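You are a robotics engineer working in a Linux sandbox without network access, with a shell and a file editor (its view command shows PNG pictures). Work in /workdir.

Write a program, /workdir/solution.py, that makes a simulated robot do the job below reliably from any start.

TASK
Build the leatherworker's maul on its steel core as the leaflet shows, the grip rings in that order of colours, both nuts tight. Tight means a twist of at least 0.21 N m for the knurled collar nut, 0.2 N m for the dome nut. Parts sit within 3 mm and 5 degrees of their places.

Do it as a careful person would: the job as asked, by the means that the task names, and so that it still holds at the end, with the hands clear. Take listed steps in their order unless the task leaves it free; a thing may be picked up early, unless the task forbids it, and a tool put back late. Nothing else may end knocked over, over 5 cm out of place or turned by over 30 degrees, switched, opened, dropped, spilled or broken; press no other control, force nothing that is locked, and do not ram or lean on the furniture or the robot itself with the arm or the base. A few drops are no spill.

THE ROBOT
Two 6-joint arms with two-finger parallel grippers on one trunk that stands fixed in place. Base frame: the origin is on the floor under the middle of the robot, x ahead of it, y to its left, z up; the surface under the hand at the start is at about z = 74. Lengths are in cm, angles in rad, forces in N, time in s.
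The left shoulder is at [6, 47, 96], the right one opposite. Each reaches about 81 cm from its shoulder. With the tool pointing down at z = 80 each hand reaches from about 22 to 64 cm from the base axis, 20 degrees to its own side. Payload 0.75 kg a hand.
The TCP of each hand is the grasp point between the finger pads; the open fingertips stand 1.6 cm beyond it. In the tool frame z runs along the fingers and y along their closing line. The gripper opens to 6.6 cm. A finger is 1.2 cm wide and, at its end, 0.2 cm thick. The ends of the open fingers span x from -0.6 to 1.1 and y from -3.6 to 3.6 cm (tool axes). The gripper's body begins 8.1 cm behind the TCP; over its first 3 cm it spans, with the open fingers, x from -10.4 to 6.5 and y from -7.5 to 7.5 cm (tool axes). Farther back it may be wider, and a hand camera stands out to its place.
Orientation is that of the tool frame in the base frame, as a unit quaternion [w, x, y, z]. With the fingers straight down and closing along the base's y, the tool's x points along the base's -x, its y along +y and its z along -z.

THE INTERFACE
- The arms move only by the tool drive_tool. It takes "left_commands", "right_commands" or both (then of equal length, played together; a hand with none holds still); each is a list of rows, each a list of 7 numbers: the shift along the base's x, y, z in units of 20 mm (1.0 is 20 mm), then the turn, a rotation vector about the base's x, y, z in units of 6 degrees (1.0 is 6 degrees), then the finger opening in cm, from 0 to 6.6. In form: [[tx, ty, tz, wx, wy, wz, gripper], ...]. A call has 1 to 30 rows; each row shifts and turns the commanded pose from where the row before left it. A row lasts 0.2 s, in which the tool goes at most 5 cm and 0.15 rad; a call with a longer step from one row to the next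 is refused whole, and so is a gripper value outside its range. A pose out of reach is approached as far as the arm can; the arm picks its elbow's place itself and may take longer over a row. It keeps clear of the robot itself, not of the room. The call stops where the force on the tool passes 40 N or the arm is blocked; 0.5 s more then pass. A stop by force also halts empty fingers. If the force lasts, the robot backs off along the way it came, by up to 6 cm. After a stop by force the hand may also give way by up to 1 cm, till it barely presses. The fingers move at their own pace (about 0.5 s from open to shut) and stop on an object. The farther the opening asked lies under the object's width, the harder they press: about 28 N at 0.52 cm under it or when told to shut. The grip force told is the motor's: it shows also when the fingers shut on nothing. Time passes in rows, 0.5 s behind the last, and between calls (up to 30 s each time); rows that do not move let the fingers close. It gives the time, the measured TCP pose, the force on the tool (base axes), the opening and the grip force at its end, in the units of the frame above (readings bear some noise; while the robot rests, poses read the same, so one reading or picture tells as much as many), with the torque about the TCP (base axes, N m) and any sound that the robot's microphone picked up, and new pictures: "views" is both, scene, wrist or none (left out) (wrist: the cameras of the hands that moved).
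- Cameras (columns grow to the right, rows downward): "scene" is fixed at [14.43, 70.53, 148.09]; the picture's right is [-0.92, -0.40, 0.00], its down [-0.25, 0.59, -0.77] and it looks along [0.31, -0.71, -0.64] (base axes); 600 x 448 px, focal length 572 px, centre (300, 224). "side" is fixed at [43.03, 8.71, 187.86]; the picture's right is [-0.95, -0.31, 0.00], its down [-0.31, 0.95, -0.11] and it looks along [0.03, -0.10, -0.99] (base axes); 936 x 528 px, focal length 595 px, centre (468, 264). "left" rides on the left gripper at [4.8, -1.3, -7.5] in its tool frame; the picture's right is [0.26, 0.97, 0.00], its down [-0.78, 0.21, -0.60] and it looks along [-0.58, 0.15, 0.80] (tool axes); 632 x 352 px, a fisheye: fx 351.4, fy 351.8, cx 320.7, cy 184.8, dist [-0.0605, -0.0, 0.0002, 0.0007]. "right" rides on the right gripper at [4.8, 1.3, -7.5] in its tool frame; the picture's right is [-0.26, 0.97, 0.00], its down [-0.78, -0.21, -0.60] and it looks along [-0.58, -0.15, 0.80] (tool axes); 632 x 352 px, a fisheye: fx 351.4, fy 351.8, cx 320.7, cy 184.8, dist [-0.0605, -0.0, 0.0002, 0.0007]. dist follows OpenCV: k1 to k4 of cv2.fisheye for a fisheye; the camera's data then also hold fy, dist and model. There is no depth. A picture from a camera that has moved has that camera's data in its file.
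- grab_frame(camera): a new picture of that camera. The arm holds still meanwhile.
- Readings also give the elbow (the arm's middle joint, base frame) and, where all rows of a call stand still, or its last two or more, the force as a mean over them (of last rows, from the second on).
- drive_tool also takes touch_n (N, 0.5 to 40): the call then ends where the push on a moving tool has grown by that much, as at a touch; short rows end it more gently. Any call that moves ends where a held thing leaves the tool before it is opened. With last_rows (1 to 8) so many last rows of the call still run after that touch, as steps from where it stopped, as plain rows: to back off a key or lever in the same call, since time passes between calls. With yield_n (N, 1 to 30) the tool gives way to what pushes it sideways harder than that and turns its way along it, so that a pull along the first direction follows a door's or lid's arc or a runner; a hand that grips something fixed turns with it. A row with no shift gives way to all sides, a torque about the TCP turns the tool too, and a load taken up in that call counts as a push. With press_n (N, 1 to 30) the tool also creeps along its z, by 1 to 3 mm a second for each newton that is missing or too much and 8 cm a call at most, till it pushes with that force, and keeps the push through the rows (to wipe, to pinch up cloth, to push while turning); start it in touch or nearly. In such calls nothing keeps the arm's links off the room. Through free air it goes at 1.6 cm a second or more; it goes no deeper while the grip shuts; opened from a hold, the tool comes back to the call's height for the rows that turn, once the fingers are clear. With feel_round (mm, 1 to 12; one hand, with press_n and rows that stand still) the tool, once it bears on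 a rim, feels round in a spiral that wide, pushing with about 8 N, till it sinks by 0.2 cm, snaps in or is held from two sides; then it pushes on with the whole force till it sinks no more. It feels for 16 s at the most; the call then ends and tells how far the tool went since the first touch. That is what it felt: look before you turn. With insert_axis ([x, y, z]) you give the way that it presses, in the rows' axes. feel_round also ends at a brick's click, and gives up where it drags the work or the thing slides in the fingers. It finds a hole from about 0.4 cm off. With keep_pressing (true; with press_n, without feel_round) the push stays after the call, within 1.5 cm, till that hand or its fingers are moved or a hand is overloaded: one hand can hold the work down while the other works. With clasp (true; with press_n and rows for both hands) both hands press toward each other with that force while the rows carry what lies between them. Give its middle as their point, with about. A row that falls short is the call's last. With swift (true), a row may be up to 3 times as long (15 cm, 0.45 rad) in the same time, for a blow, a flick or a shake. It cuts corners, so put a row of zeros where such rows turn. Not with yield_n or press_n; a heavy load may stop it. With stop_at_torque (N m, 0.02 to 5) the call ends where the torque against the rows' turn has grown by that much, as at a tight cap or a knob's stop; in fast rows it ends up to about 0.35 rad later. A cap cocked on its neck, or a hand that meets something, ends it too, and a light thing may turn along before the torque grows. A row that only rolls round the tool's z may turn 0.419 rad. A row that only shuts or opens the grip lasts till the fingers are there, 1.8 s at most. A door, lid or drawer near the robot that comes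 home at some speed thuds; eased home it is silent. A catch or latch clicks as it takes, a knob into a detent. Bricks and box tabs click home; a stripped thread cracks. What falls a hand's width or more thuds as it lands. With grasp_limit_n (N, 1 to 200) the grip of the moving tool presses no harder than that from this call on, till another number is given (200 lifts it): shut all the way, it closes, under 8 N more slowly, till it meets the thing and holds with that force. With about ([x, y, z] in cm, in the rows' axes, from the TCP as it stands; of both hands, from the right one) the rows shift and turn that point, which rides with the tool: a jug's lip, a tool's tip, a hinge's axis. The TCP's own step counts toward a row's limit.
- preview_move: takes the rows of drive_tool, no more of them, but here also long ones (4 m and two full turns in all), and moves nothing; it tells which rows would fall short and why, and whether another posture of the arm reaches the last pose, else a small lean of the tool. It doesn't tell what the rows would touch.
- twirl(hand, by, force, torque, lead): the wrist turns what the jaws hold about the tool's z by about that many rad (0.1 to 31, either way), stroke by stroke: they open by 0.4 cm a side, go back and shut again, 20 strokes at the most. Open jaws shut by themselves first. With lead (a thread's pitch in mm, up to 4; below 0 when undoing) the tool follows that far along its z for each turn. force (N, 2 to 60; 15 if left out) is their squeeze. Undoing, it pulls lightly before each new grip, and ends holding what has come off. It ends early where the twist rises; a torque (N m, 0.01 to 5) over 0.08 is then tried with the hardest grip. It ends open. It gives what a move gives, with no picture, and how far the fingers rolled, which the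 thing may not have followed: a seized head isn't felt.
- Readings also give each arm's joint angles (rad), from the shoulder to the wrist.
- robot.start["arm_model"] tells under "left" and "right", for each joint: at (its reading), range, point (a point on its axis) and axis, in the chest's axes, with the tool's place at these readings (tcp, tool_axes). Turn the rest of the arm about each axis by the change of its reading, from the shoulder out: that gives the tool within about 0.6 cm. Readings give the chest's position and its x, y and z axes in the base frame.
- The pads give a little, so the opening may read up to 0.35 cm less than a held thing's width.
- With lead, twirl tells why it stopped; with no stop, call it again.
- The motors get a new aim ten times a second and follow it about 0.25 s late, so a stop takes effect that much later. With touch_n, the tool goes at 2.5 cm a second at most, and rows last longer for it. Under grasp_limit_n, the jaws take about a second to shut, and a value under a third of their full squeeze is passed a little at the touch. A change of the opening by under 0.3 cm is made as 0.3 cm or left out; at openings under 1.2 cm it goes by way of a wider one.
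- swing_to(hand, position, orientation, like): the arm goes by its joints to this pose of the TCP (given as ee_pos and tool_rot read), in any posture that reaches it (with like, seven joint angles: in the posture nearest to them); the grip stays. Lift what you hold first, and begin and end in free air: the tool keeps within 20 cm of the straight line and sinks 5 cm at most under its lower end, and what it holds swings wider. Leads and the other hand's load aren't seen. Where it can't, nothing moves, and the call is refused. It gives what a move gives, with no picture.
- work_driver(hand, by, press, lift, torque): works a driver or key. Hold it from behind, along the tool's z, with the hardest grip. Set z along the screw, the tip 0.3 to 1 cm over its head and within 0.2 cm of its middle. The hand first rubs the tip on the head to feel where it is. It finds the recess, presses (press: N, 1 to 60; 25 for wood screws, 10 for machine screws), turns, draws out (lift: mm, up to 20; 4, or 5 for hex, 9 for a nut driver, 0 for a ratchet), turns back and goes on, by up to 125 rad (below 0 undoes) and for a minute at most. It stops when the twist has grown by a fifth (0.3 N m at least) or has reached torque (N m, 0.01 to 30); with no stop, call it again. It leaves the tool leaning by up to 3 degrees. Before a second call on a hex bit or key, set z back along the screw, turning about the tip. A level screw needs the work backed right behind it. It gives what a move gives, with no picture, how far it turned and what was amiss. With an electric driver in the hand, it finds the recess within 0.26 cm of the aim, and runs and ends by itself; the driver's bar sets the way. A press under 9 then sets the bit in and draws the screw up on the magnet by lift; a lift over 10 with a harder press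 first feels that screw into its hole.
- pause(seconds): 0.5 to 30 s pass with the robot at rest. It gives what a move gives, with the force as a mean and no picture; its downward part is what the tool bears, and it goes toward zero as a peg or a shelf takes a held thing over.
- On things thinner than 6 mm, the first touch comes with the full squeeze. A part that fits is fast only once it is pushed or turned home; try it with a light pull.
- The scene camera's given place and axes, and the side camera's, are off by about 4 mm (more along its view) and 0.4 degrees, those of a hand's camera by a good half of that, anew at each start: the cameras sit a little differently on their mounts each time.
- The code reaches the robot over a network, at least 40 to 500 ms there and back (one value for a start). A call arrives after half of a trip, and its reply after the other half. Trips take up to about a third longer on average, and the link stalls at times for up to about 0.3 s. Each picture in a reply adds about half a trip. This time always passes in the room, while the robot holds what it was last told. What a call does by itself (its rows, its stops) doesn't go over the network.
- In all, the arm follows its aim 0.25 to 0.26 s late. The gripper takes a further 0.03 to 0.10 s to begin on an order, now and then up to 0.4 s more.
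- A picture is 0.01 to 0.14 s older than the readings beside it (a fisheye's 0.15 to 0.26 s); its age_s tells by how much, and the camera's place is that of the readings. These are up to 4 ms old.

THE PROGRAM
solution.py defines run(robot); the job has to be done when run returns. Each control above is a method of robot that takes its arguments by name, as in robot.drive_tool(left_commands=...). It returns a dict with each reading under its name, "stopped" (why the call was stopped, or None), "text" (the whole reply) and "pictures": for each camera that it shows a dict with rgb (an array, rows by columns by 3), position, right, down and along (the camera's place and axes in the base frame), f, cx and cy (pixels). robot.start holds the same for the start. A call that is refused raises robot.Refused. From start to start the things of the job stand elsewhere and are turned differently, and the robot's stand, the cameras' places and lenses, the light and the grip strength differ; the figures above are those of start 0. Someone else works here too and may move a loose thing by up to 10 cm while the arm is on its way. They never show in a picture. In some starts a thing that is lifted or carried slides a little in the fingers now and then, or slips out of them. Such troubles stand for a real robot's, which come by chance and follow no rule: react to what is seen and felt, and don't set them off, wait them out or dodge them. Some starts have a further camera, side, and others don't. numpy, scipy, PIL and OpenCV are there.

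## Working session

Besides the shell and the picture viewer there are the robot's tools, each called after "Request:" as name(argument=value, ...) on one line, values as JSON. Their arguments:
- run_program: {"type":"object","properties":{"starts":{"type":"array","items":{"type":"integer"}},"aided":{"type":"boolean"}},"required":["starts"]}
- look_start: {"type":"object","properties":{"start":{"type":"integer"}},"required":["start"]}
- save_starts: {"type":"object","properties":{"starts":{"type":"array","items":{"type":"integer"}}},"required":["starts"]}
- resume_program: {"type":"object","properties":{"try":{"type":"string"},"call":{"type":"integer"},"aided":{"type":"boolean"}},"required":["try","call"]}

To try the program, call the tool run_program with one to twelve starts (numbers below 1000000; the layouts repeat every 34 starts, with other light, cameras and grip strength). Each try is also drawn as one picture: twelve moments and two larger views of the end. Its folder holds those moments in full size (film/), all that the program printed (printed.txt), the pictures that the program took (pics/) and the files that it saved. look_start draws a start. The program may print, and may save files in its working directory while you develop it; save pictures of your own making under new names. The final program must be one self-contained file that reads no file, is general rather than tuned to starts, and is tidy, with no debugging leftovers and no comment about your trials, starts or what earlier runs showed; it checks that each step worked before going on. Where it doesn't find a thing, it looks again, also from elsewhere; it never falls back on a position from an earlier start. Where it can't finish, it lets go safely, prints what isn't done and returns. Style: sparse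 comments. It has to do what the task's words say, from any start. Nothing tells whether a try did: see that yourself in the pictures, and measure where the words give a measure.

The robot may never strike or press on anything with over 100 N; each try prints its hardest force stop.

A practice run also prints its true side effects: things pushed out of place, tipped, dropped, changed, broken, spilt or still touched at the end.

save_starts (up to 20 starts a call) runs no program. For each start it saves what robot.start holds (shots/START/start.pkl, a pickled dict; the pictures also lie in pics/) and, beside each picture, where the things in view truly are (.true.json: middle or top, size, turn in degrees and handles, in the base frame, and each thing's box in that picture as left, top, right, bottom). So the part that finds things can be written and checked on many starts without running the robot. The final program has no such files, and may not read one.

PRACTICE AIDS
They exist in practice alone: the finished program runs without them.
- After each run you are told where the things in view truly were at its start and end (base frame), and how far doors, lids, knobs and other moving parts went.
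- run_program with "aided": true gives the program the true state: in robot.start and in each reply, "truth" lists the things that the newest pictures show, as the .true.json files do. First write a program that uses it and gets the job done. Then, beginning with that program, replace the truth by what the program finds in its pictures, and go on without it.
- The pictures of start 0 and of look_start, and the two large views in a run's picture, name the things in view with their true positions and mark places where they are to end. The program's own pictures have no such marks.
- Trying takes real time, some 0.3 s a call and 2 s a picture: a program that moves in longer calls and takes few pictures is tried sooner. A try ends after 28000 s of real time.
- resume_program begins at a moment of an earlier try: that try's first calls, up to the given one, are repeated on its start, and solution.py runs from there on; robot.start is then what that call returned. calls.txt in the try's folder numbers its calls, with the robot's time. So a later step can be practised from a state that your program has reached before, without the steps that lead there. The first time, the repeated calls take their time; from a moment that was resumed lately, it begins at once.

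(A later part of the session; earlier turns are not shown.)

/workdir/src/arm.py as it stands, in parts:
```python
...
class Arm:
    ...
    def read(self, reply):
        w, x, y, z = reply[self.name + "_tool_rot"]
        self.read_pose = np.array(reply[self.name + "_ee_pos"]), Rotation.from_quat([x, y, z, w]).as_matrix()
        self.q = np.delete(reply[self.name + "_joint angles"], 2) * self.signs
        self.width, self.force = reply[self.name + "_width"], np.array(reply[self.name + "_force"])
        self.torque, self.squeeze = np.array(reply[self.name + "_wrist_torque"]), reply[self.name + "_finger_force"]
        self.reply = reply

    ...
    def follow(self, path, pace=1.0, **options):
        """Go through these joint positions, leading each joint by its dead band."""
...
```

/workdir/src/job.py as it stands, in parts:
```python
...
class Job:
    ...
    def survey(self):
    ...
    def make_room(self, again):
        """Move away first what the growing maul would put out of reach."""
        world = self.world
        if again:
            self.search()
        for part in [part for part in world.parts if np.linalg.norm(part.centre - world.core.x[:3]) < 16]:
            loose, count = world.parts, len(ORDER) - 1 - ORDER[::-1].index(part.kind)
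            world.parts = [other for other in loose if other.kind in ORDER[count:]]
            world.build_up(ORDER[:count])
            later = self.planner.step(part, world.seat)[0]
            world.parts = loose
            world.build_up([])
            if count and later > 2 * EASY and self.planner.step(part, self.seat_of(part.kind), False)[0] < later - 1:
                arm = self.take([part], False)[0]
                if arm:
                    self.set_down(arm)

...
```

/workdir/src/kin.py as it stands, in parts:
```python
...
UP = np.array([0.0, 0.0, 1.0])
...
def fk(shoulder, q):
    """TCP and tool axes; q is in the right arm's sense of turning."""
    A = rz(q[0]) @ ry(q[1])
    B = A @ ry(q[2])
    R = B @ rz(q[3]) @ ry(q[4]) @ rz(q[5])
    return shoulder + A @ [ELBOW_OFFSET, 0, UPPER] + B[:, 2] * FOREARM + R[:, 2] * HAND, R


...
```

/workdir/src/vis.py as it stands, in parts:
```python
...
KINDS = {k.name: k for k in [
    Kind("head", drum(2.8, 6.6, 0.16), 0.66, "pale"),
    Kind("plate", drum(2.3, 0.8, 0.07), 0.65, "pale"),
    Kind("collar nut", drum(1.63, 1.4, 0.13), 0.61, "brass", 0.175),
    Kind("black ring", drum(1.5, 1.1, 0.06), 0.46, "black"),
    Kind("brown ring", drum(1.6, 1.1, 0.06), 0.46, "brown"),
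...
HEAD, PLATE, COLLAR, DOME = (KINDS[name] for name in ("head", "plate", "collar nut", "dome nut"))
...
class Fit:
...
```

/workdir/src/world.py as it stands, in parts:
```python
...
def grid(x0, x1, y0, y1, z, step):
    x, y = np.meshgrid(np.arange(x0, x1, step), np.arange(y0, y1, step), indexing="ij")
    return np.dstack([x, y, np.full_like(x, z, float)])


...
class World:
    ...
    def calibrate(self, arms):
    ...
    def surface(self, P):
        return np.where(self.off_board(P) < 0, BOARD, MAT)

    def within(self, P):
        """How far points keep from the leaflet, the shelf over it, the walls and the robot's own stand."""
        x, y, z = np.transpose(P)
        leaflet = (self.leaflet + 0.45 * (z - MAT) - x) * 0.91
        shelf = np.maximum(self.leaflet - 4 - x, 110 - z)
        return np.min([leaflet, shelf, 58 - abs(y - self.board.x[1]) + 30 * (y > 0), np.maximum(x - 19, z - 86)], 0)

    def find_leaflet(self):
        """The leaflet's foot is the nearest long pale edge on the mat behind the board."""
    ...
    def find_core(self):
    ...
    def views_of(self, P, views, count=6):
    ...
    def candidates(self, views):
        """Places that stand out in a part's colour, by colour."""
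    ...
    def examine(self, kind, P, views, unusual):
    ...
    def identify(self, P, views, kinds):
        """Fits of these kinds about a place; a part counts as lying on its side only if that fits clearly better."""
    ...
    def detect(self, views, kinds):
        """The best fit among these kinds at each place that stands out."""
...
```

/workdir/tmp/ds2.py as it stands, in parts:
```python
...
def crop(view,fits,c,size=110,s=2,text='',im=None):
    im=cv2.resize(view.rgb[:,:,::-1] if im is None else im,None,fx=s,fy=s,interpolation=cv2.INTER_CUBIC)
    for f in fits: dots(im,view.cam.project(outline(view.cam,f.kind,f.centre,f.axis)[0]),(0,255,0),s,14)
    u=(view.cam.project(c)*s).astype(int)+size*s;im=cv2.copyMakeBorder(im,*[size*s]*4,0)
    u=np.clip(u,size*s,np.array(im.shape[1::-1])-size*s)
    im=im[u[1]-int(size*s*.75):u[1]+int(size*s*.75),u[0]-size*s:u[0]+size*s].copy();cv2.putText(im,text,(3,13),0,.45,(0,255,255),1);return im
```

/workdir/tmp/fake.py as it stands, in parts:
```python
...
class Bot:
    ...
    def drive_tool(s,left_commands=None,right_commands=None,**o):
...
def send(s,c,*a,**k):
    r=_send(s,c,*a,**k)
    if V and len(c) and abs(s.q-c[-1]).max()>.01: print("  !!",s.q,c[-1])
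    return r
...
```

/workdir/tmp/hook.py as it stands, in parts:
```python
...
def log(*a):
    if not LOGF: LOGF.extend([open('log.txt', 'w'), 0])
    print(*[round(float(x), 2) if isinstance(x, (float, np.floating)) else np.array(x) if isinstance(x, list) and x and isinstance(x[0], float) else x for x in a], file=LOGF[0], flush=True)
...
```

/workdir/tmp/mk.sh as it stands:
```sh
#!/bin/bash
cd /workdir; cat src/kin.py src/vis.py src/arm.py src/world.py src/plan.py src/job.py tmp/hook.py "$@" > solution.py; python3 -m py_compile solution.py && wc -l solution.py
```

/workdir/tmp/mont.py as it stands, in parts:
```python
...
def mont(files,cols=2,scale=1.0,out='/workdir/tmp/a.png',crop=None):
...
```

```bash
cd /workdir; for s in 34 38 43 5 50 55 58 65 41; do echo "== $s"; grep '^locate' runs/017_start$s/log.txt | sed -E 's/locate ([a-z]+)[a-z ]* (l|r)(eft|ight) \[.*\] ([0-9.]+) \[.*/\1.\2 \4/' | head -24 | tr '\n' ' '; echo; grep '^identify' runs/017_start$s/log.txt | cut -c1-170 | head -6; done
```

```text
== 34
head.l 0.39 head.l 0.43 head.r 0.54 head.r 0.43 plate.l 0.39 plate.r 0.38 collar.r 0.68 black.r 0.52 brown.l 0.6 brown.r 0.38 beige.r 0.47 red.r 0.61 beige.r 0.57 red.l 0.7 red.r 0.52 beige.r 0.48 brown.l 0.57 brown.r 0.45 black.l 0.55 black.r 0.51 dome.r 0.62 
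identify head left [61.6   9.2  78.49] [-0.  0.  1.] [0.35 0.44] [([-0.0, 0.0, 1.0], 0.39)]
identify head left [61.59  9.16 78.49] [-0. -0.  1.] [0.36 0.38 0.47] [([-0.0, -0.0, 1.0], 0.4)]
identify plate left [52.98  9.24 75.6 ] [ 0. -0.  1.] [0.37 0.52] [([0.0, -0.0, 1.0], 0.44)]
identify plate left [52.96  9.25 75.59] [ 0. -0.  1.] [0.38 0.46 0.35] [([0.0, -0.0, 1.0], 0.4)]
identify plate right [32.83  4.36 74.4 ] [ 0. -0.  1.] [0.33 0.47] [([0.0, -0.0, 1.0], 0.4)]
identify plate right [32.8   4.37 74.41] [0. 0. 1.] [0.28 0.37 0.48] [([0.0, 0.0, 1.0], 0.38)]
== 38
plate.r 0.6 collar.r 0.61 black.r 0.55 brown.r 0.64 red.r 0.68 beige.l 0.51 beige.r 0.47 red.l 0.64 red.r 0.58 beige.r 0.47 brown.l 0.62 brown.r 0.46 black.l 0.51 black.r 0.57 pommel.r 0.69 
identify head right [ 33.76 -12.41  76.82] [ 1.   -0.08 -0.01] [0.78 0.56] [([0.0, -0.0, 1.0], 0.1), ([1.0, -0.1, -0.0], 0.67)]
identify beige ring right [ 68.27 -28.03  75.38] [0.49 0.   0.87] [0.68 0.63] [([0.5, 0.0, 0.9], 0.66)]
identify beige ring left [59.29 35.28 75.42] [-0.    0.61  0.79] [0.7 0.6] [([-0.0, 0.6, 0.8], 0.65), ([-0.0, 0.6, 0.8], 0.64)]
identify dome nut right [39.57 -2.95 76.25] [ 0. -0.  1.] [0.48 0.49] [([0.0, -0.0, 1.0], 0.48)]
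identify dome nut right [39.55 -2.96 76.25] [-0. -0.  1.] [0.24 0.5  0.44] [([-0.0, -0.0, 1.0], 0.39)]
== 43
red.r 0.57 red.r 0.55 head.r 0.47 plate.r 0.47 collar.r 0.62 collar.r 0.0 collar.r 0.6 black.l 0.41 black.r 0.53 beige.r 0.47 red.r 0.58 beige.l 0.43 beige.r 0.5 red.r 0.53 beige.l 0.43 beige.r 0.47 brown.l 0.56 brown.r 0.52 pommel.r 0.61 
identify collar nut right [ 47.76 -21.81  75.9 ] [ 0. -0.  1.] [0. 0.] []
identify black ring left [60.08  7.07 75.75] [-0.  0.  1.] [0.38 0.3 ] [([-0.0, 0.0, 1.0], 0.34)]
identify black ring left [60.09  7.06 75.74] [0. 0. 1.] [0.39 0.42 0.3 ] [([0.0, 0.0, 1.0], 0.37)]
identify brown ring right [ 42.74 -17.71  75.34] [-0.53  0.03  0.85] [0.28 0.49] [([-0.5, 0.0, 0.8], 0.4), ([-0.6, 0.0, 0.8], 0.38)]
identify brown ring right [ 42.81 -17.58  75.26] [-0.54  0.01  0.84] [0.67 0.14 0.35] [([-0.5, 0.0, 0.8], 0.41), ([-0.6, 0.0, 0.8], 0.41), ([-0.4, 0.0, 0.9], 0.35)]
identify red ring left [61.36 25.18 75.38] [0.02 0.61 0.79] [0.6  0.75] [([0.0, 0.6, 0.8], 0.67), ([0.0, 0.6, 0.8], 0.68)]
== 5
head.l 0.4 head.r 0.41 plate.r 0.57 collar.r 0.64 black.r 0.44 brown.r 0.56 beige.r 0.54 red.r 0.63 beige.r 0.49 red.l 0.74 red.r 0.52 beige.l 0.71 beige.r 0.38 brown.l 0.59 brown.r 0.43 black.l 0.51 black.r 0.59 pommel.l 0.55 pommel.r 0.59 
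identify head left [62.11  6.5  78.5 ] [0. 0. 1.] [0.53 0.38] [([0.0, 0.0, 1.0], 0.45)]
identify head left [62.08  6.51 78.5 ] [-0.  0.  1.] [0.51 0.39 0.5 ] [([-0.0, 0.0, 1.0], 0.47)]
identify head right [33.18  2.88 77.3 ] [0. 0. 1.] [0.23 0.5 ] [([0.0, 0.0, 1.0], 0.36)]
identify head right [32.94  2.84 77.3 ] [-0.  0.  1.] [0.61 0.21 0.19] [([-0.0, 0.0, 1.0], 0.34)]
identify beige ring right [33.2   4.55 74.55] [-0.  0.  1.] [0.37 0.07] [([-0.0, 0.0, 1.0], 0.22)]
identify beige ring right [32.87  4.54 74.92] [0.01 0.04 1.  ] [0.42 0.34 0.32] [([-0.0, -0.0, 1.0], 0.16)]
== 50
head.l 0.51 head.r 0.71 black.r 0.5 brown.r 0.6 beige.r 0.51 red.r 0.67 beige.l 0.61 beige.l 0.59 beige.r 0.44 red.l 0.71 red.r 0.62 red.l 0.72 red.r 0.65 red.l 0.72 brown.l 0.59 red.r 0.63 red.l 0.68 red.r 0.62 red.l 0.71 red.r 0.63 red.l 0.72 red.r 0.65 red.l 0.72 red.r 0.63 
identify plate right [38.17 11.47 75.31] [-0.43 -0.01  0.9 ] [0.63 0.56] [([-0.4, -0.0, 0.9], 0.59), ([-0.4, -0.0, 0.9], 0.59)]
identify collar nut right [37.27  4.52 75.63] [ 1.   -0.02 -0.01] [0.5  0.42] [([-0.7, -0.0, 0.7], 0.07), ([-0.5, -0.0, 0.9], 0.11), ([-0.3, -0.0, 1.0], 0.11), ([1.0, -0.
identify collar nut right [37.26  4.51 75.63] [ 1.   -0.02 -0.01] [0.5  0.4  0.46] [([-0.3, -0.0, 1.0], 0.08), ([-0.7, 0.0, 0.7], 0.09), ([-0.5, -0.0, 0.9], 0.08), ([1.0,
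== 55
head.r 0.54 plate.r 0.57 collar.l 0.55 collar.r 0.6 
== 58
head.r 0.58 plate.l 0.47 plate.r 0.39 collar.r 0.67 
identify head right [34.08  4.48 76.82] [ 1.   -0.05 -0.  ] [0.64 0.63] [([0.0, 0.0, 1.0], 0.16), ([1.0, -0.0, -0.0], 0.63)]
identify plate right [32.92  4.55 74.41] [-0. -0.  1.] [0.34 0.41] [([-0.0, -0.0, 1.0], 0.37)]
identify plate right [32.89  4.56 74.41] [-0. -0.  1.] [0.27 0.43 0.44] [([-0.0, -0.0, 1.0], 0.38)]
== 65
head.r 0.55 plate.r 0.54 plate.l 0.44 plate.r 0.54 plate.l 0.44 plate.r 0.55 plate.l 0.42 plate.r 0.54 plate.l 0.41 plate.r 0.51 plate.l 0.43 plate.r 0.54 plate.l 0.44 plate.r 0.59 plate.l 0.43 plate.r 0.55 plate.l 0.4 plate.r 0.53 plate.l 0.41 plate.r 0.54 plate.l 0.47 plate.r 0.47 collar.r 0.62 black.r 0.51 
identify plate left [49.11 -1.73 75.6 ] [-0. -0.  1.] [0.14 0.52] [([-0.0, -0.0, 1.0], 0.33)]
identify plate left [49.18 -1.47 75.6 ] [ 0. -0.  1.] [0.38 0.15 0.36] [([0.0, -0.0, 1.0], 0.3)]
identify plate left [49.11 -1.59 75.6 ] [0. 0. 1.] [0.22 0.29] [([0.0, 0.0, 1.0], 0.26)]
identify plate left [49.14 -1.42 75.6 ] [0. 0. 1.] [0.36 0.47 0.14] [([0.0, 0.0, 1.0], 0.32)]
identify plate left [49.13 -1.63 75.6 ] [0. 0. 1.] [0.23 0.25] [([0.0, 0.0, 1.0], 0.24)]
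identify plate left [49.19 -1.48 75.6 ] [ 0. -0.  1.] [0.39 0.32 0.17] [([0.0, -0.0, 1.0], 0.29)]
== 41
collar.r 0.62 
```

```bash
cd /workdir; f=runs/017_start65/log.txt; grep -n 'Mishap:' $f | cut -c1-150; n=$(grep -n 'MISHAP' $f | sed -n 1p | cut -d: -f1); sed -n "$((n-14)),$((n))p" $f | cut -c1-220; n=$(grep -n 'MISHAP' $f | sed -n 3p | cut -d: -f1); sed -n "$((n-22)),$((n+22))p" $f | grep -v 'stock False\|\^\^\|^$' | cut -c1-220
```

```text
111:<run_path>.Mishap: no hand can get at the plate
186:<run_path>.Mishap: the plate isn't where it was
256:<run_path>.Mishap: no hand can get at the plate
351:<run_path>.Mishap: the plate isn't where it was
632:<run_path>.Mishap: a place is out of the right arm's reach
640:<run_path>.Mishap: a place is out of the right arm's reach
648:<run_path>.Mishap: a place is out of the right arm's reach
656:<run_path>.Mishap: a place is out of the right arm's reach
664:<run_path>.Mishap: a place is out of the right arm's reach
672:<run_path>.Mishap: a place is out of the right arm's reach
694:<run_path>.Mishap: a place is out of the right arm's reach
locate plate left [ 0.24  0.14 -0.  ] 0.44 [1.]
   [13]
fetch plate [49.19 -1.48 75.59] [ 0. -0.  1.] right True 3.23 152.8
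      T [44.22 -0.6  79.95] [('plate', [48.9, -1.5, 75.6], 0, -80.0), ('head', [51.0, -8.6, 79.5], 0, 115.0)]
locate plate right [-0.25 -0.12 -0.  ] 0.54 [1.]
   [14]
fetch plate [48.94 -1.6  75.59] [ 0. -0.  1.] left False 3.72 170.5
      T [46.17  1.1  81.06] [('plate', [48.9, -1.5, 75.6], 0, -80.0), ('head', [51.0, -8.6, 79.5], 0, 115.0)]
locate plate left [ 0.28  0.11 -0.  ] 0.44 [1.]
   [15]
fetch plate [49.21 -1.49 75.58] [ 0. -0.  1.] right True 3.26 176.8
      T [44.2  -0.62 80.01] [('plate', [48.9, -1.5, 75.6], 0, -80.0), ('head', [51.0, -8.6, 79.5], 0, 115.0)]
locate plate right [-0.27 -0.1  -0.  ] 0.55 [1.]
   [16]
MISHAP Traceback (most recent call last):
fetch plate [48.9  -1.52 75.6 ] [0. 0. 1.] right True 3.23 368.0
      T [44.06 -0.52 80.12] [('plate', [48.9, -1.5, 75.6], 0, -80.0), ('head', [51.0, -8.6, 79.5], 0, 115.0)]
locate plate right [ 0.03 -0.06 -0.  ] 0.51 [1.]
   [25]
fetch plate [48.94 -1.58 75.59] [ 0. -0.  1.] left False 3.71 380.4
      T [46.12  0.94 81.05] [('plate', [48.9, -1.5, 75.6], 0, -80.0), ('head', [51.0, -8.6, 79.5], 0, 115.0)]
locate plate left [ 0.23  0.12 -0.  ] 0.43 [1.]
   [26]
fetch plate [49.17 -1.46 75.59] [ 0. -0.  1.] right True 3.2 386.8
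      T [44.01 -0.47 79.85] [('plate', [48.9, -1.5, 75.6], 0, -80.0), ('head', [51.0, -8.6, 79.5], 0, 115.0)]
locate plate right [-0.2  -0.11 -0.  ] 0.54 [1.]
   [27]
fetch plate [48.97 -1.57 75.59] [ 0. -0.  1.] left False 3.72 404.6
      T [46.1   1.   81.22] [('plate', [48.9, -1.5, 75.6], 0, -80.0), ('head', [51.0, -8.6, 79.5], 0, 115.0)]
locate plate left [ 0.2   0.13 -0.  ] 0.44 [1.]
   [28]
fetch plate [49.17 -1.44 75.59] [ 0. -0.  1.] right True 3.17 411.0
      T [44.15 -0.3  79.86] [('plate', [48.9, -1.5, 75.6], 0, -80.0), ('head', [51.0, -8.6, 79.5], 0, 115.0)]
locate plate right [-0.22 -0.14 -0.  ] 0.59 [1.]
   [29]
MISHAP Traceback (most recent call last):
  File "solution.py", line 1673, in mount
    self.fetch(kind)
  File "solution.py", line 1486, in fetch
    raise Mishap(f"no hand can get at the {kind.name}")
<run_path>.Mishap: no hand can get at the plate
      T [23.9  39.9  99.83] [('ring', [41.3, 26.6, 75.7], 0, -65.0), ('tin', [42.5, 59.6, 74.8], 0, -85.0)]
      T [ 39.94  41.94 100.82] [('duster', [54.5, 43.6, 75.9], None, None), ('ring', [41.3, 26.6, 75.7], 0, -65.0)]
      T [ 51.89  39.98 100.89] [('duster', [54.5, 43.6, 75.9], None, None), ('ring', [57.7, 29.3, 75.7], 0, -70.0)]
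      T [ 38.07  22.1  102.  ] [('ring', [41.3, 26.6, 75.7], 0, -65.0), ('ring', [40.5, 15.9, 75.7], 0, -149.0)]
      T [ 33.14   6.84 101.05] [('ring', [40.5, 15.9, 75.7], 0, -149.0), ('core', [51.0, -8.5, 86.0], 0, -90.0)]
      T [24.06 18.03 98.06] [('ring', [40.5, 15.9, 75.7], 0, -149.0), ('ring', [41.3, 26.6, 75.7], 0, -65.0)]
      T [29.99 14.02 92.08] [('ring', [40.5, 15.9, 75.7], 0, -149.0), ('ring', [41.3, 26.6, 75.7], 0, -65.0)]
      T [30.93 33.03 89.98] [('ring', [41.3, 26.6, 75.7], 0, -65.0), ('ring', [40.5, 15.9, 75.7], 0, -149.0)]
      T [ 23.84 -40.01  99.82] [('ring', [42.0, -30.2, 75.7], 0, -6.0), ('nut', [41.0, -21.1, 75.9], 0, -156.0)]
      T [ 39.93 -42.09 100.89] [('ring', [42.0, -30.2, 75.7], 0, -6.0), ('ring', [46.8, -22.8, 75.7], 0, -161.0)]
      T [ 51.89 -39.9  101.01] [('nut', [64.7, -40.4, 76.2], 0, -44.0), ('ring', [42.0, -30.2, 75.7], 0, -6.0)]
      T [ 37.98 -22.06 102.16] [('core', [51.0, -8.5, 86.0], 0, -90.0), ('nut', [41.0, -21.1, 75.9], 0, -156.0)]
      T [ 32.9   -7.09 101.16] [('core', [51.0, -8.5, 86.0], 0, -90.0), ('head', [51.0, -8.6, 79.5], 0, 115.0)]
      T [ 24.09 -17.99  97.91] [('nut', [41.0, -21.1, 75.9], 0, -156.0), ('ring', [44.7, -14.2, 75.7], 0, -5.0)]
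      T [ 29.97 -14.    91.97] [('nut', [41.0, -21.1, 75.9], 0, -156.0), ('ring', [44.7, -14.2, 75.7], 0, -5.0)]
```

```bash
cd /workdir; f=runs/017_start65/log.txt; sed -n "612,642p" $f | grep -v 'stock False\|\^\^\|^$' | cut -c1-220; f=runs/017_start43/log.txt; grep -n 'Mishap:' $f | cut -c1-200; n=$(grep -n 'was stopped' $f | tail -1 | cut -d: -f1); sed -n "$((n-22)),$((n+2))p" $f | cut -c1-220
```

```text
 over False (0, 0) 20.0 [-1.18 -1.07  2.81  1.07  2.02 -1.67]
  sink [-42.05  -1.03   5.55] [-0.3   2.88  2.1 ]
  sink [-40.47  -0.37   6.47] [-2.53 -2.05  1.5 ]
  sink [-49.08  -3.56  17.62] [ 0.97  2.06 -4.  ]
  sink [-49.12  -3.57  17.59] [ 0.66  0.62 -0.8 ]
  sink [-49.1   -3.68  17.3 ] [0.4  1.24 2.4 ]
  sink [-48.98  -4.04  15.06] [-0.43 -1.74  2.1 ]
  sink [-45.33  -2.95   3.54] [0.6  1.33 1.9 ]
  sink [-44.47  -2.1   29.32] [-1.44 -0.61 -5.1 ]
  sink [-48.76  -4.19  13.43] [-0.93 -0.78  1.7 ]
      T [ 34.23 -12.83 107.19] [('ring', [34.9, -11.5, 107.7], 99, -36.0), ('core', [51.0, -8.5, 86.0], 0, -92.0)]
   [84]
 held [-0.1   0.06  0.04] [ 0.17 -0.1  -0.14] 0.57 [0.83] 2.85 45 -0.5
 in [-15.9   -2.67  11.07] [-1.2 -2.   2.8]
MISHAP Traceback (most recent call last):
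  File "solution.py", line 1278, in shift
    return self.line(arm, p + d, R, **options)
  File "solution.py", line 1272, in line
    raise Mishap(f"a place is out of the {arm.name} arm's reach")
<run_path>.Mishap: a place is out of the right arm's reach
MISHAP Traceback (most recent call last):
  File "solution.py", line 1278, in shift
    return self.line(arm, p + d, R, **options)
  File "solution.py", line 1272, in line
    raise Mishap(f"a place is out of the {arm.name} arm's reach")
<run_path>.Mishap: a place is out of the right arm's reach
MISHAP Traceback (most recent call last):
57:<run_path>.Mishap: the red ring isn't between the fingers
117:<run_path>.Mishap: the red ring isn't between the fingers
253:<run_path>.Mishap: the fingers don't get round the collar nut
306:<run_path>.Mishap: the collar nut isn't where it was
329:<run_path>.Mishap: the right arm was stopped: stopped in row 3 (right hand): the force on the tool passed its limit at 65 N (the readings are from after the stop); the commanded pose is now the me

      T [ 24.08  40.08 100.03] [('tin', [47.5, 54.6, 74.8], 0, -85.0), ('ring', [46.7, 22.2, 75.7], 0, 162.0)]
      T [ 40.03  42.02 101.03] [('tin', [47.5, 54.6, 74.8], 0, -85.0), ('duster', [59.5, 38.6, 75.9], None, None)]
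      T [ 52.01  40.11 101.23] [('duster', [59.5, 38.6, 75.9], None, None), ('tin', [47.5, 54.6, 74.8], 0, -85.0)]
      T [ 37.96  22.13 102.11] [('ring', [46.7, 22.2, 75.7], 0, 162.0), ('ring', [46.6, 16.5, 75.7], 0, 163.0)]
      T [ 33.03   7.08 101.18] [('ring', [46.6, 16.5, 75.7], 0, 163.0), ('ring', [46.7, 22.2, 75.7], 0, 162.0)]
      T [24.09 17.97 98.02] [('ring', [46.6, 16.5, 75.7], 0, 163.0), ('ring', [46.7, 22.2, 75.7], 0, 162.0)]
      T [29.96 14.   92.02] [('ring', [46.6, 16.5, 75.7], 0, 163.0), ('ring', [46.7, 22.2, 75.7], 0, 162.0)]
      T [30.96 33.07 90.02] [('ring', [46.7, 22.2, 75.7], 0, 162.0), ('ring', [46.6, 16.5, 75.7], 0, 163.0)]
      T [ 36.11 -53.46 108.33] [('nut', [51.6, -31.3, 76.2], 0, -146.0), ('ring', [43.4, -25.4, 75.4], 41, 87.0)]
      T [ 36.19 -53.56 108.25] [('nut', [51.6, -31.3, 76.2], 0, -146.0), ('ring', [43.4, -25.4, 75.4], 41, 87.0)]
      T [ 36.15 -53.71 108.27] [('nut', [51.6, -31.3, 76.2], 0, -146.0), ('ring', [43.4, -25.4, 75.4], 41, 87.0)]
      T [ 36.05 -53.97 108.22] [('nut', [51.6, -31.3, 76.2], 0, -146.0), ('ring', [43.4, -25.4, 75.4], 41, 87.0)]
      T [ 35.66 -58.31 108.54] [('nut', [51.6, -31.3, 76.2], 0, -146.0), ('ring', [64.7, -41.2, 75.7], 0, 119.0)]
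      T [ 28.1  -54.7  108.16] [('nut', [51.6, -31.3, 76.2], 0, -146.0), ('ring', [43.4, -25.4, 75.4], 41, 87.0)]
      T [ 30.06 -65.65 110.39] [('nut', [51.6, -31.3, 76.2], 0, -146.0), ('ring', [64.7, -41.2, 75.7], 0, 119.0)]
MISHAP Traceback (most recent call last):
  File "solution.py", line 1296, in survey
    self.go(arm, arm.solve(np.array([x, y * arm.side, z], float), R), still=2)
    ~~~~~~~^^^^^^^^^^^^^^^^^^^^^^^^^^^^^^^^^^^^^^^^^^^^^^^^^^^^^^^^^^^^^^^^^^^
  File "solution.py", line 1263, in go
    raise Mishap(f"the {arm.name} arm was stopped: {stopped}")
<run_path>.Mishap: the right arm was stopped: stopped in row 3 (right hand): the force on the tool passed its limit at 65 N (the readings are from after the stop); the commanded pose is now the measured one

      T [24.13 39.91 99.6 ] [('tin', [47.5, 54.6, 74.8], 0, -85.0), ('ring', [46.7, 22.2, 75.7], 0, 162.0)]
```

```bash
cd /workdir; f=runs/017_start65/log.txt; sed -n "592,611p" $f | grep -v 'stock False\|\^\^\|^$\|^   \[' | cut -c1-200; f=runs/017_start43/log.txt; echo ======; sed -n "40,52p;104,112p;236,247p" $f | grep -v 'stock False\|\^\^\|^$\|^   \[' | cut -c1-220;  sed -n "118,175p" $f | grep -v 'stock \|\^\^\|^$\|^   \[\|^      T' | cut -c1-220
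```

```text
      T [46.35 -5.85 87.02] [('core', [51.0, -8.5, 86.0], 0, -92.0), ('nut', [51.0, -8.5, 84.3], 0, -135.0)]
 foot collar nut 8.4 [ 0.05 -0.04 -0.05] 0.59 [1.]
fetch black ring [ 42.04 -30.2   75.75] [ 0. -0.  1.] right True 1.33 1140.0
      T [ 38.48 -31.68  81.66] [('ring', [42.0, -30.2, 75.7], 0, -6.0), ('ring', [46.8, -22.8, 75.7], 0, -161.0)]
locate black ring right [ 0.03 -0.04 -0.  ] 0.51 [1.]
fetch black ring [ 42.07 -30.24  75.75] [0. 0. 1.] right True 1.34 1147.3
 at None [-0.1  -0.03 -0.  ] [-2.2 -0.7  1.9] 40.0 [ 0.26  0.   -1.54] [ 0.55  0.41  2.39  0.63 -0.37 -0.31]
 width 2.85 [-0.03 -0.08 -0.01] 24.5
      T [ 41.76 -30.08  80.98] [('ring', [42.1, -30.0, 79.5], 1, -6.0), ('ring', [46.8, -22.8, 75.7], 0, -161.0)]
 held [ 0.24 -0.08 -0.01] [ 0.2  -0.85 -0.17] 0.79 [0.81] 2.85 9 0
      T [ 43.11 -19.85  85.79] [('ring', [43.3, -19.5, 84.3], 11, 6.0), ('ring', [46.8, -22.8, 75.7], 0, -161.0)]
 held [-0.02  0.03 -0.01] [-0.05 -0.22  0.04] 0.74 [0.81] 2.85 9 0
      T [ 43.06 -19.73  85.83] [('ring', [43.3, -19.4, 84.4], 11, 6.0), ('ring', [46.8, -22.8, 75.7], 0, -161.0)]
 held [ 0.04 -0.07  0.01] [ 0.02  0.14 -0.01] 0.75 [0.81] 2.85 9 0
 tip [0 0] [51.01 -8.46 96.8 ] [0. 0. 0.]
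======
core [ 55.57 -13.42  75.2 ] [ 0.1   0.16 -0.  ] 75.52 [array([ 0.06, -0.05, -0.05]), array([ 0.03,  0.11, -0.11])]
fetch red ring [61.92 -9.55 75.75] [ 0. -0.  1.] right False 10.62 74.9
      T [ 55.82 -17.58  87.72] [('core', [56.0, -13.5, 86.0], 0, -90.0), ('head', [60.4, -23.5, 78.5], 0, 166.0)]
locate red ring right [ 0.09 -0.05 -0.  ] 0.57 [1.]
fetch red ring [62.01 -9.6  75.75] [0. 0. 1.] right False 9.43 109.3
 at None [-0.18 -0.1  -0.34] [-3.8 -2.2  1.6] 30.0 [-1.27  1.15 -1.56] [ 0.52  1.22  0.57  0.27  0.87 -0.5 ]
 width 2.88 [-0.42  0.29 -0.38] 32.8
MISHAP Traceback (most recent call last):
  File "solution.py", line 1462, in take
fetch red ring [ 62.42 -10.02  75.75] [ 0. -0.  1.] right False 9.09 202.4
      T [ 55.96 -18.15  87.57] [('core', [56.0, -13.5, 86.0], 0, -90.0), ('head', [60.4, -23.5, 78.5], 0, 166.0)]
locate red ring right [-0.04 -0.1  -0.  ] 0.55 [1.]
fetch red ring [ 62.38 -10.12  75.75] [0. 0. 1.] right False 9.45 235.8
 at None [ 0.07 -0.08 -0.02] [-4.1 -1.8  1.5] 30.0 [-1.27  1.15 -1.56] [ 0.51  1.21  0.58  0.25  0.85 -0.45]
 width 0.0 [ 0.   -0.2  -0.37] 26.0
MISHAP Traceback (most recent call last):
  File "solution.py", line 1462, in take
 held [-0.07 -0.04  0.01] [-0.23 -0.38  0.23] 0.58 [0.93] 4.48 9 0
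 end [0.02 0.03 0.1 ] [-4.1 -3.9  0.1]
      T [ 51.09 -14.74  86.52] [('core', [56.0, -13.5, 86.0], 0, -90.0), ('plate', [56.0, -13.4, 83.2], 0, -99.0)]
 foot plate 7.6 [ 0.06  0.07 -0.02] 0.51 [1.]
fetch collar nut [ 47.78 -21.99  75.9 ] [ 0. -0.  1.] right True 1.91 423.4
      T [ 44.29 -23.82  81.78] [('ring', [43.4, -25.4, 75.4], 41, 87.0), ('nut', [48.2, -22.1, 75.9], 0, 2.0)]
locate collar nut right [-0.02 -0.04 -0.  ] 0.62 [1.]
fetch collar nut [ 47.75 -22.02  75.9 ] [0. 0. 1.] right True 1.9 426.4
 at None [-1.11  0.44 -0.27] [ 4.9 -1.1  1.6] 45.0 [ 0.42  0.   -1.36] [ 0.49  0.54  2.11 -0.59 -0.28  0.5 ]
MISHAP Traceback (most recent call last):
fetch head [ 59.96 -23.4   78.5 ] [0. 0. 1.] right True 1.7 320.7
locate head right [-0.09 -0.12 -0.  ] 0.47 [1.]
fetch head [ 59.88 -23.52  78.5 ] [0. 0. 1.] right True 1.74 336.6
 at None [-0.07 -0.08  0.01] [-3.8 -1.3  2.7] 60.0 [ 0.89  0.   -1.97] [ 0.36  0.69  1.85 -0.33 -0.47  0.26]
 width 5.48 [-0.01 -0.01  0.  ] 33.2
 held [ 0.1  -0.02 -0.13] [-0.17 -0.09  0.3 ] 0.55 [0.55] 5.48 9 0
```

```bash
cd /workdir; sed -n 1,45p runs/017_start41/log.txt | grep -v '^      T\|^   \[' | cut -c1-150; cat > tmp/w2.py <<'E'
exec(open('/workdir/tmp/ds2.py').read())
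W,arms=survey('runs/017_start41/survey.pkl');W.calibrate(arms.values());W.find_core()
C=W.candidates(W.views);print(C['pale'])
P=np.array([40.6,-16.2,75.2]);near=W.views_of(P,W.views);f=Fit(HEAD,P+3.3*UP,UP)
for un in (False,True):
  for g in W.examine(HEAD,P,near,un): print(g.centre,g.axis,g.score,np.round(g.scores,2),np.round(g.seen,2))
mont([crop(v,[],f.centre,110,2) for v in near+W.views[:2]],4)
E
python3 tmp/w2.py
```

```text
/workdir/runs/017_start41 Thu Dec 31 04:16:00 2026
tipview 0.79 [ 51.02 -13.44  96.8 ] [-0.08  0.04  0.23  0.03 -0.   -0.  ]
tipview 0.56 [ 51.02 -13.44  96.8 ] [-0.42  0.4  -0.03  0.    0.    0.02]
tipview 0.48 [ 51.02 -13.44  96.8 ] [ 0.06 -0.02  0.05  0.   -0.01  0.  ]
tipview 0.85 [ 51.03 -13.43  96.8 ] [-0.08 -0.7   0.24 -0.02 -0.03 -0.02]
  stock True red ring [ 64.84 -42.83  75.75] [ 0. -0.  1.] 0.7
  stock True brown ring [ 49.05 -44.85  75.75] [ 0. -0.  1.] 0.66
  stock True red ring [46.4   5.35 75.75] [0. 0. 1.] 0.65
  stock True pommel [59.84 -1.56 75.65] [0. 0. 1.] 0.62
  stock True beige ring [ 43.16 -41.12  75.75] [ 0. -0.  1.] 0.61
  stock True plate [ 60.42 -17.87  75.6 ] [0. 0. 1.] 0.6
  stock True beige ring [44.21 24.46 75.76] [ 0. -0.  1.] 0.56
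  stock True beige ring [50.49 21.72 75.75] [ 0. -0.  1.] 0.55
  stock True brown ring [50.18 14.32 75.75] [ 0. -0.  1.] 0.55
  stock True collar nut [58.14 -9.22 75.9 ] [0. 0. 1.] 0.52
  stock True dome nut [ 39.93 -31.72  76.25] [-0. -0.  1.] 0.49
  stock True black ring [40.49 -8.03 75.75] [ 0. -0.  1.] 0.49
  stock True black ring [53.85  5.86 75.75] [ 0. -0.  1.] 0.46
  stock False head [ 71.9  -29.57  76.79] [ 0.   -1.    0.05] 0.28
  stock False head [ 72.43 -37.73  76.79] [ 0.05 -1.   -0.  ] 0.27
  stock False dome nut [47.74 33.23 75.29] [-0.73  0.68  0.03] 0.24
  stock False head [ 70.89 -14.13  76.79] [ 0.12 -0.99 -0.05] 0.23
  stock False dome nut [45.79 39.06 75.32] [-0.01 -1.    0.  ] 0.22
  stock False head [ 73.27 -48.93  76.79] [ 0.01 -1.    0.06] 0.2
  stock False plate [ 75.13 -52.27  76.3 ] [ 0.   -1.    0.02] 0.2
  stock False plate [ 39.22 -34.96  77.49] [ 1.   -0.03  0.02] 0.19
  stock False plate [ 73.46 -40.63  74.4 ] [0. 0. 1.] 0.18
  stock False dome nut [63.34 40.02 75.31] [-1.  0.  0.] 0.17
  stock False plate [66.93 21.69 74.61] [ 0.59 -0.    0.81] 0.17
  stock False dome nut [54.94 44.78 75.32] [ 0.38 -0.93  0.04] 0.16
  stock False pommel [57.27 32.42 74.45] [-0. -0.  1.] 0.14
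  stock False head [21.92 48.72 76.79] [ 1.   -0.    0.02] 0.14
  stock False plate [56.02 -7.92 77.5 ] [ 0.69 -0.73  0.01] 0.12
  stock False plate [ 41.14 -19.93  75.6 ] [-0.  0.  1.] 0.11
  stock False beige ring [27.1  49.31 74.55] [0. 0. 1.] 0.11
  stock False plate [ 54.48 -51.11  76.1 ] [ 0.01 -0.64  0.77] 0.11
  stock False beige ring [50.87 49.28 74.55] [-0. -0.  1.] 0.1
[[ 22.   49.6  74. ]
 [ 60.4 -18.   75.2]
 [ 42.4 -20.4  75.2]
 [ 74.4 -50.8  74. ]
 [ 72.4 -12.8  74. ]
 [ 73.6 -39.2  74. ]
 [ 72.8 -26.   74. ]
 [ 37.6  49.6  74. ]
 [ 48.  -44.   75.2]
 [ 48.8  21.6  75.2]
 [ 33.2  49.6  74. ]
 [ 68.   21.2  74. ]
 [ 54.    5.2  75.2]
 [ 56.8  -8.8  75.2]
 [ 53.6 -52.4  74. ]
 [ 40.8 -33.6  75.2]]
[ 40.6  -16.14  78.5 ] [-0.  0.  1.] 0.5388116892665008 [0.49 0.6  0.5  0.43 0.53 0.64] [0.78 0.88 0.86 0.79 0.46 1.  ]
[ 41.08 -16.4   78.01] [ 0.9  -0.43  0.02] 0.1612902090946908 [0.22 0.17 0.17 0.14 0.1  0.15] [0.81 0.93 0.86 0.79 0.68 1.  ]
[ 41.27 -15.85  77.99] [-0.93 -0.35  0.08] 0.15872295726236912 [0.12 0.17 0.11 0.31 0.1  0.13] [0.74 0.85 0.9  0.79 0.62 1.  ]
[ 40.33 -14.58  77.99] [-0.38 -0.93  0.03] 0.10187050324371358 [0.15 0.12 0.08 0.09 0.11 0.08] [0.68 0.82 0.95 0.86 0.79 1.  ]
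```

View /workdir/tmp/a.png

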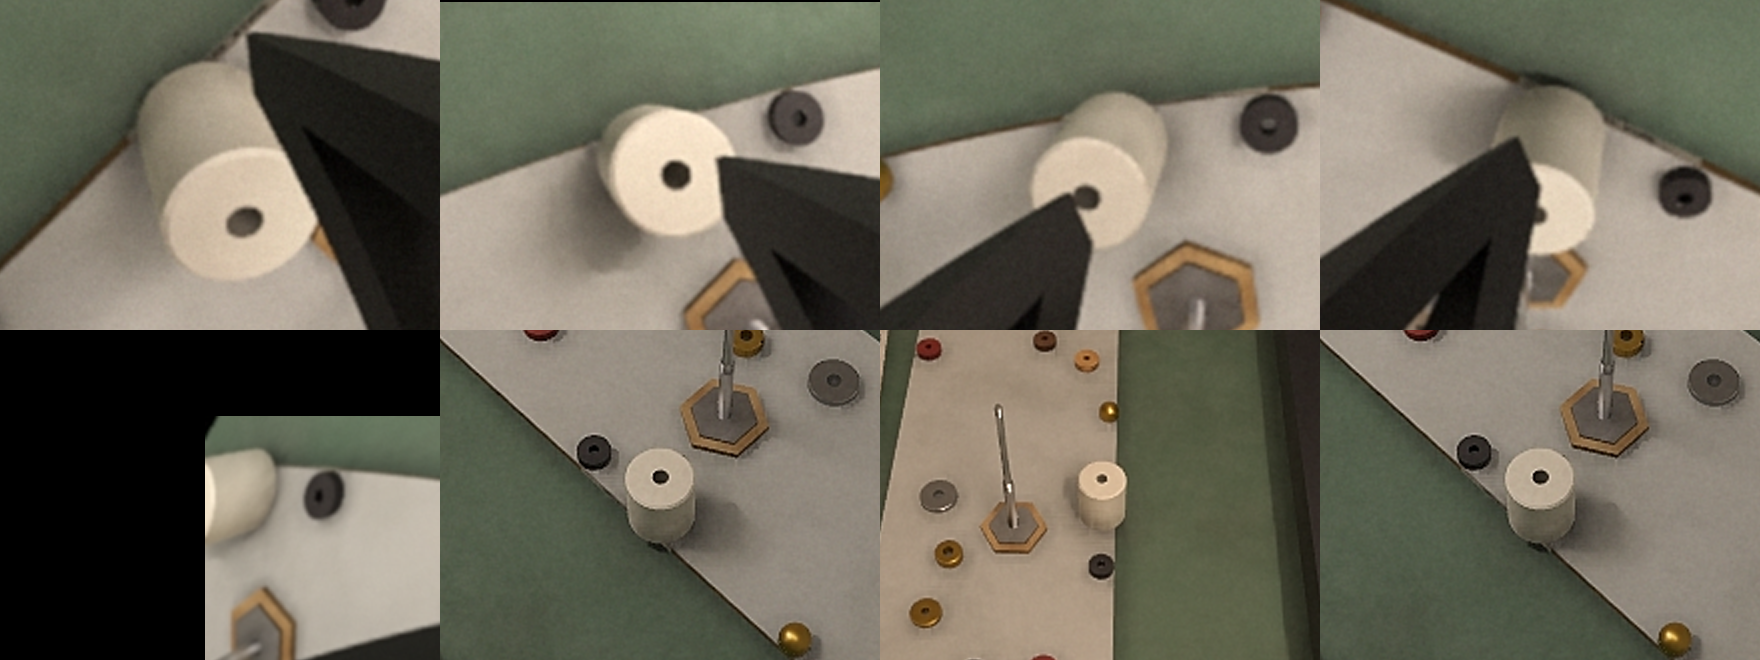

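```bash
cd /workdir; cp -r src src_bak_0700; cat > tmp/w3.py <<'E'
exec(open('/workdir/tmp/ds2.py').read())
W,arms=survey('runs/017_start41/survey.pkl');W.calibrate(arms.values());W.find_core();W.find_leaflet()
t=time.time();F=W.detect(W.views,KINDS.values());print('detect',time.time()-t,W.leaflet)
t=time.time()
P=grid(25,W.leaflet,-58,48,0,6.).reshape(-1,3);P[:,2]=W.surface(P);print(len(P))
F=[f for p in P for f in W.identify(p,W.views,[HEAD])];print(time.time()-t)
for f in sorted(F,key=lambda f:-f.score)[:8]: print(f.centre,f.axis,f.score,W.within(f.centre))
E
python3 tmp/w3.py; cat tmp/t9.py; cat tmp/fake.py
```

```text
detect 11.081416606903076 69.93497405176159
144
33.76930594444275
[ 40.6  -16.14  78.5 ] [-0.  0.  1.] 0.5395315618135273 21.6029319991139
[ 71.47 -13.35  76.99] [0.7  0.07 0.71] 0.30967016911902295 -0.17518626745948013
[ 40.17 -16.11  78.54] [-0.18  0.02  0.98] 0.21608138078077263 21.1742749408739
[ 70.89 -13.62  77.58] [0.71 0.04 0.7 ] 0.20449548279070653 0.5926130263182826
[ 70.51 -25.66  78.  ] [ 0.04 -1.    0.01] 0.1678657599070687 1.1149504601346731
[ 70.22 -21.23  78.  ] [ 0.06 -1.   -0.01] 0.1675481778004032 1.3737940079773616
[ 71.21 -13.6   77.69] [0.45 0.04 0.89] 0.1669407054555787 0.3532002032971464
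[21.93 48.7  76.79] [ 1.   -0.    0.02] 0.14721288816609 2.926743726227464
exec(open('/workdir/tmp/dbg.py').read())
def log(*a): print(*a)
NAMES=['head','plate','collar nut']+[c+' ring' for c in'black brown beige red beige red beige brown black'.split()]+['pommel','dome nut']
def world(s):
    st=pickle.load(open(f'shots/{s}/start.pkl','rb'));arms=[Arm(Fake(st),n) for n in('left','right')]
    T=things(s);W=World();c=[t['centre'] for t in T if 'core' in t['name']];c=c[0][:2] if c else {16:[51,-3.5],26:[56,-8.5]}[s]
    W.core=Block([*c,75.2,0,0,0],[1]*6);W.board=Block([c[0]+2,c[1],75.2,0,0,0],[1]*6);W.leaflet=c[0]+21.;n34=0
    for t in T:
        k=tkinds(t)
        if not k: continue
        if len(k)>1: k=[k[n34%2==0]];n34+=1
        P=np.array(t['centre']);a=rad(t['tilt']);out=unit([W.off_board(P+d)-W.off_board(P) for d in np.eye(3)*.01])
        if k[0]=='collar nut' and a>1.4: out=np.array([0,1.,0])
        if k[0]=='dome nut' and a>3: W.leaflet=P[0]+1.3
        W.parts.append(Fit(KINDS[k[0]],P,UP*np.cos(a)+out*np.sin(a)))
    return W,arms
if __name__=='__main__':
 for s in map(int,sys.argv[1:]):
    W,arms=world(s);pl=Planner(W,arms);seat=1.;t=time.time();o=[]
    for n in NAMES:
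        c=[p for p in W.parts if p.kind.name==n]
        if not c: o.append('?'+n);seat+=2*KINDS[n].half;continue
        tag=n[:3]
        for k in range(4):
            cost,arm,grip,frame,direct,part=min([(*pl.step(p,seat),p) for p in W.parts if p.kind.name==n],key=first)
            if arm is None: tag+=' FAIL %s'%(part.centre);break
            if direct: tag+=':%.0f(%.1f)'%(np.degrees(grip.tilt),cost);break
            put=pl.puts(arm,grip,seat,part)
            tag+='>%s%.0f(%.1f)'%(arm.name[0],np.degrees(grip.tilt),cost-EASY)+('<%.1f gap %.2f>'%(grip.centre[1],Room(W,part).gap(arm,arm.solve(*grip.on(part.centre,frame)),grip.width,floor=.75)) if cost>EASY+2.4 or abs(grip.centre[1])>.1 else '');W.parts.remove(part);part=put[0];W.parts.append(part)
        W.parts.remove(part)
        if part.kind.pitch:
            g,y=pl.sweep(part.kind,seat+1,seat);tag+='[%.0f:%.0f,%.0f]'%(np.degrees(g.tilt),*np.degrees(y[[0,-1]]))
        W.stack.append(Fit(part.kind,W.core.points((seat+part.kind.half)*UP),UP));seat+=2*part.kind.half;o.append(tag)
    print(s,'%.0fs'%(time.time()-t),' '.join(o),flush=True)
exec(open('/workdir/tmp/t9.py').read().split("if __name__")[0])
import traceback
V=os.environ.get('V')
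def log(*a):
    if V or a[0]=='MISHAP': print(*a)
def show(*a): pass
def truth(*a): pass
def keep(*a): pass
def sounds(a): return []
MOST,HARD,LIMIT=.62,1,lambda h:200
class Bot:
    def __init__(s,start):
        s.start=start;s.r=dict(start);s.r['stopped']=None;s.calls=0;s.pics=0;s.r['text']='';s.turn=0
        s.A={n:Arm(s,n) for n in('left','right')}
        s.pose={n:fk(a.shoulder,a.q) for n,a in s.A.items()};s.q={n:a.q for n,a in s.A.items()}
        for n in s.A: s.put(n)
    def put(s,n):
        p,R=s.pose[n];x,y,z,w=Rotation.from_matrix(R).as_quat()
        s.r[n+'_ee_pos']=p;s.r[n+'_tool_rot']=[w,x,y,z];s.r[n+'_joint angles']=np.insert(s.q[n]*s.A[n].signs,2,0)
    def drive_tool(s,left_commands=None,right_commands=None,**o):
        n='left' if left_commands else 'right';rows=np.array(left_commands or right_commands);assert len(rows)<=30
        s.calls+=1;s.r=dict(s.r);s.r['clock']+=.9
        for r in rows:
            p,R=s.pose[n];assert np.linalg.norm(r[:3])*2<=5 and np.linalg.norm(rad(r[3:6]*6))<=.15
            s.pose[n]=p+2*r[:3],rot(rad(r[3:6]*6))@R;q=ik(s.A[n].shoulder,*s.pose[n],s.q[n])
            if q is not None: s.q[n]=q
            s.r['clock']+=max(.2,np.linalg.norm(r[:3])*2/2.5*('touch_n' in o))
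        s.r[n+'_finger_force']=25.;s.r[n+'_width']=rows[-1,6] if rows[-1,6] else 2*s.job.cur.radius-.1
        s.put(n);return s.r
def lead(self,q,heading): return q
Arm.lead=lead;Arm.learn=lambda s,m:None
_send=Arm.send
def send(s,c,*a,**k):
    r=_send(s,c,*a,**k)
    if V and len(c) and abs(s.q-c[-1]).max()>.01: print("  !!",s.q,c[-1])
    return r
Arm.send=send
class Vw:
    def __init__(s,arm):
        p,R=arm.pose();s.cam=Fake(0);s.cam.c=p+R@[4.8,0,-7.5]
def fit_part(views,kind,c,a,*x,**k): return Fit(kind,c,a,[.6],[1])
def slide(v,k,c,a,r): return c
World.refind=lambda s,part,v:Fit(part.kind,part.centre,part.axis,[.6],[1])
World.identify=lambda s,*a:[]
World.sight_core=lambda *a:0
World.adjust=lambda *a:0
World.take_stock=lambda *a:0
def picture(s,name,mount):
    s.robot.pics+=1
    return Vw(mount) if name in('left','right') else None
Job.picture=picture
_foot=Job.foot_of
def foot_of(s,kind,foot,view):
    s.robot.r['right_wrist_torque']=[0,0,.7 if kind.pitch and foot<s.world.seat+.02 else .15]
    return foot,.5
Job.foot_of=foot_of
_pick=Job.pick
def pick(s,arm,part,*a):
    s.cur=part.kind;_pick(s,arm,part,*a)
Job.pick=pick
if __name__=='__main__':
 for s in map(int,sys.argv[1:]):
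    W,_=world(s);rb=Bot(pickle.load(open(f'shots/{s}/start.pkl','rb')));job=rb.job=Job(rb);job.world=W;t=time.time()
    for a in job.arms:
        p,R=a.pose();job.go(a,a.solve(np.r_[p[:2],104],R));job.park(a)
    job.planner=Planner(W,job.arms);job.builder=job.planner.builder
    try: job.build()
    except Trouble as e: print(s,'TROUBLE',e,traceback.format_exc(limit=-3) if V else '')
    print(s,'left',len(job.todo),'calls',rb.calls,'pics',rb.pics,'clock %.0f cpu %.0f'%(rb.r['clock'],time.time()-t),flush=True)
```

```bash
cd /workdir; cat > tmp/exp11.py <<'E'


def run(robot):
    np.set_printoptions(precision=3, suppress=True, linewidth=200)
    try:
        job = Job(robot); arm = job.arms[1]
        def swing(q):
            p, R = fk(arm.shoulder, q); x, y, z, w = Rotation.from_matrix(R).as_quat(); t = arm.reply['clock']
            arm.read(robot.swing_to(hand=arm.name, position=p.tolist(), orientation=[w, x, y, z], like=np.insert(q * arm.signs, 2, 0).tolist()))
            log('swing', arm.q - q, arm.read_pose[0] - p, 'dt', arm.reply['clock'] - t, arm.reply['stopped'], arm.width, '|', arm.reply['text'][:200].replace('\n', ' / '))
            arm.aim, arm.q_aim = (p, R), q
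            before = arm.q
            arm.send([], free=False, still=3); log('   rest', arm.q - before)
        q = np.array([0.3, 0.0, 1.7, 0.1, 0.6, 0.0]); arm.grip = 4
        arm.follow([q]); log(arm.q - q)
        for k in range(3):
            a = np.array([0.3, 0.1, 1.65, 0.3 * k, 0.15, -0.3 * k]); b = np.array([0.35, 0.15, 1.6, 0.3 * k + 0.3, -0.15, -0.3 * k - 0.3])
            arm.follow([a]); log('a', arm.q - a, 'lag', arm.q - arm.q_aim)
            swing(b)
            c = np.array([0.4, 0.2, 1.55, 1.2, -0.9, -1.2]); arm.follow([c], free=False); log('c', arm.q - c, 'lag', arm.q - arm.q_aim)
            arm.follow([b], free=False); log('b', arm.q - b)
            swing(a)
            arm.follow([q], free=False); log('q', arm.q - q, 'lag', arm.q - arm.q_aim)
        swing(np.array([0.3, 0.0, 1.7, 2.0, -0.6, -2.0]))
        swing(q)
        swing(q)
        log('out of reach', arm.read_pose[0])
        arm.read(robot.drive_tool(right_commands=[[2, 0, 1, 0, 0, 0, 4]] * 14)); log(arm.read_pose[0], arm.q, arm.reply['stopped'], arm.reply['text'][:400])
        arm.read(robot.drive_tool(right_commands=[[-2, 0, -1, 0, 0, 0, 4]] * 2)); log(arm.read_pose[0], arm.q, arm.reply['stopped'], arm.reply['text'][:400])
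        swing(q)
        log('joint limit')
        arm.follow([np.array([0.3, 0.0, 1.7, 0.1, 0.6, 3.6])], free=False); log(arm.q, arm.reply['stopped'], arm.reply['text'][:400])
        arm.read(robot.drive_tool(right_commands=[[0, 0, 0.5, 0, 0, 0, 4]] * 2)); log(arm.read_pose[0], arm.q, arm.reply['stopped'], arm.reply['text'][:400])
    except Exception:
        log(traceback.format_exc())
E
tmp/mk.sh tmp/exp11.py
```

```text
1815 solution.py
```

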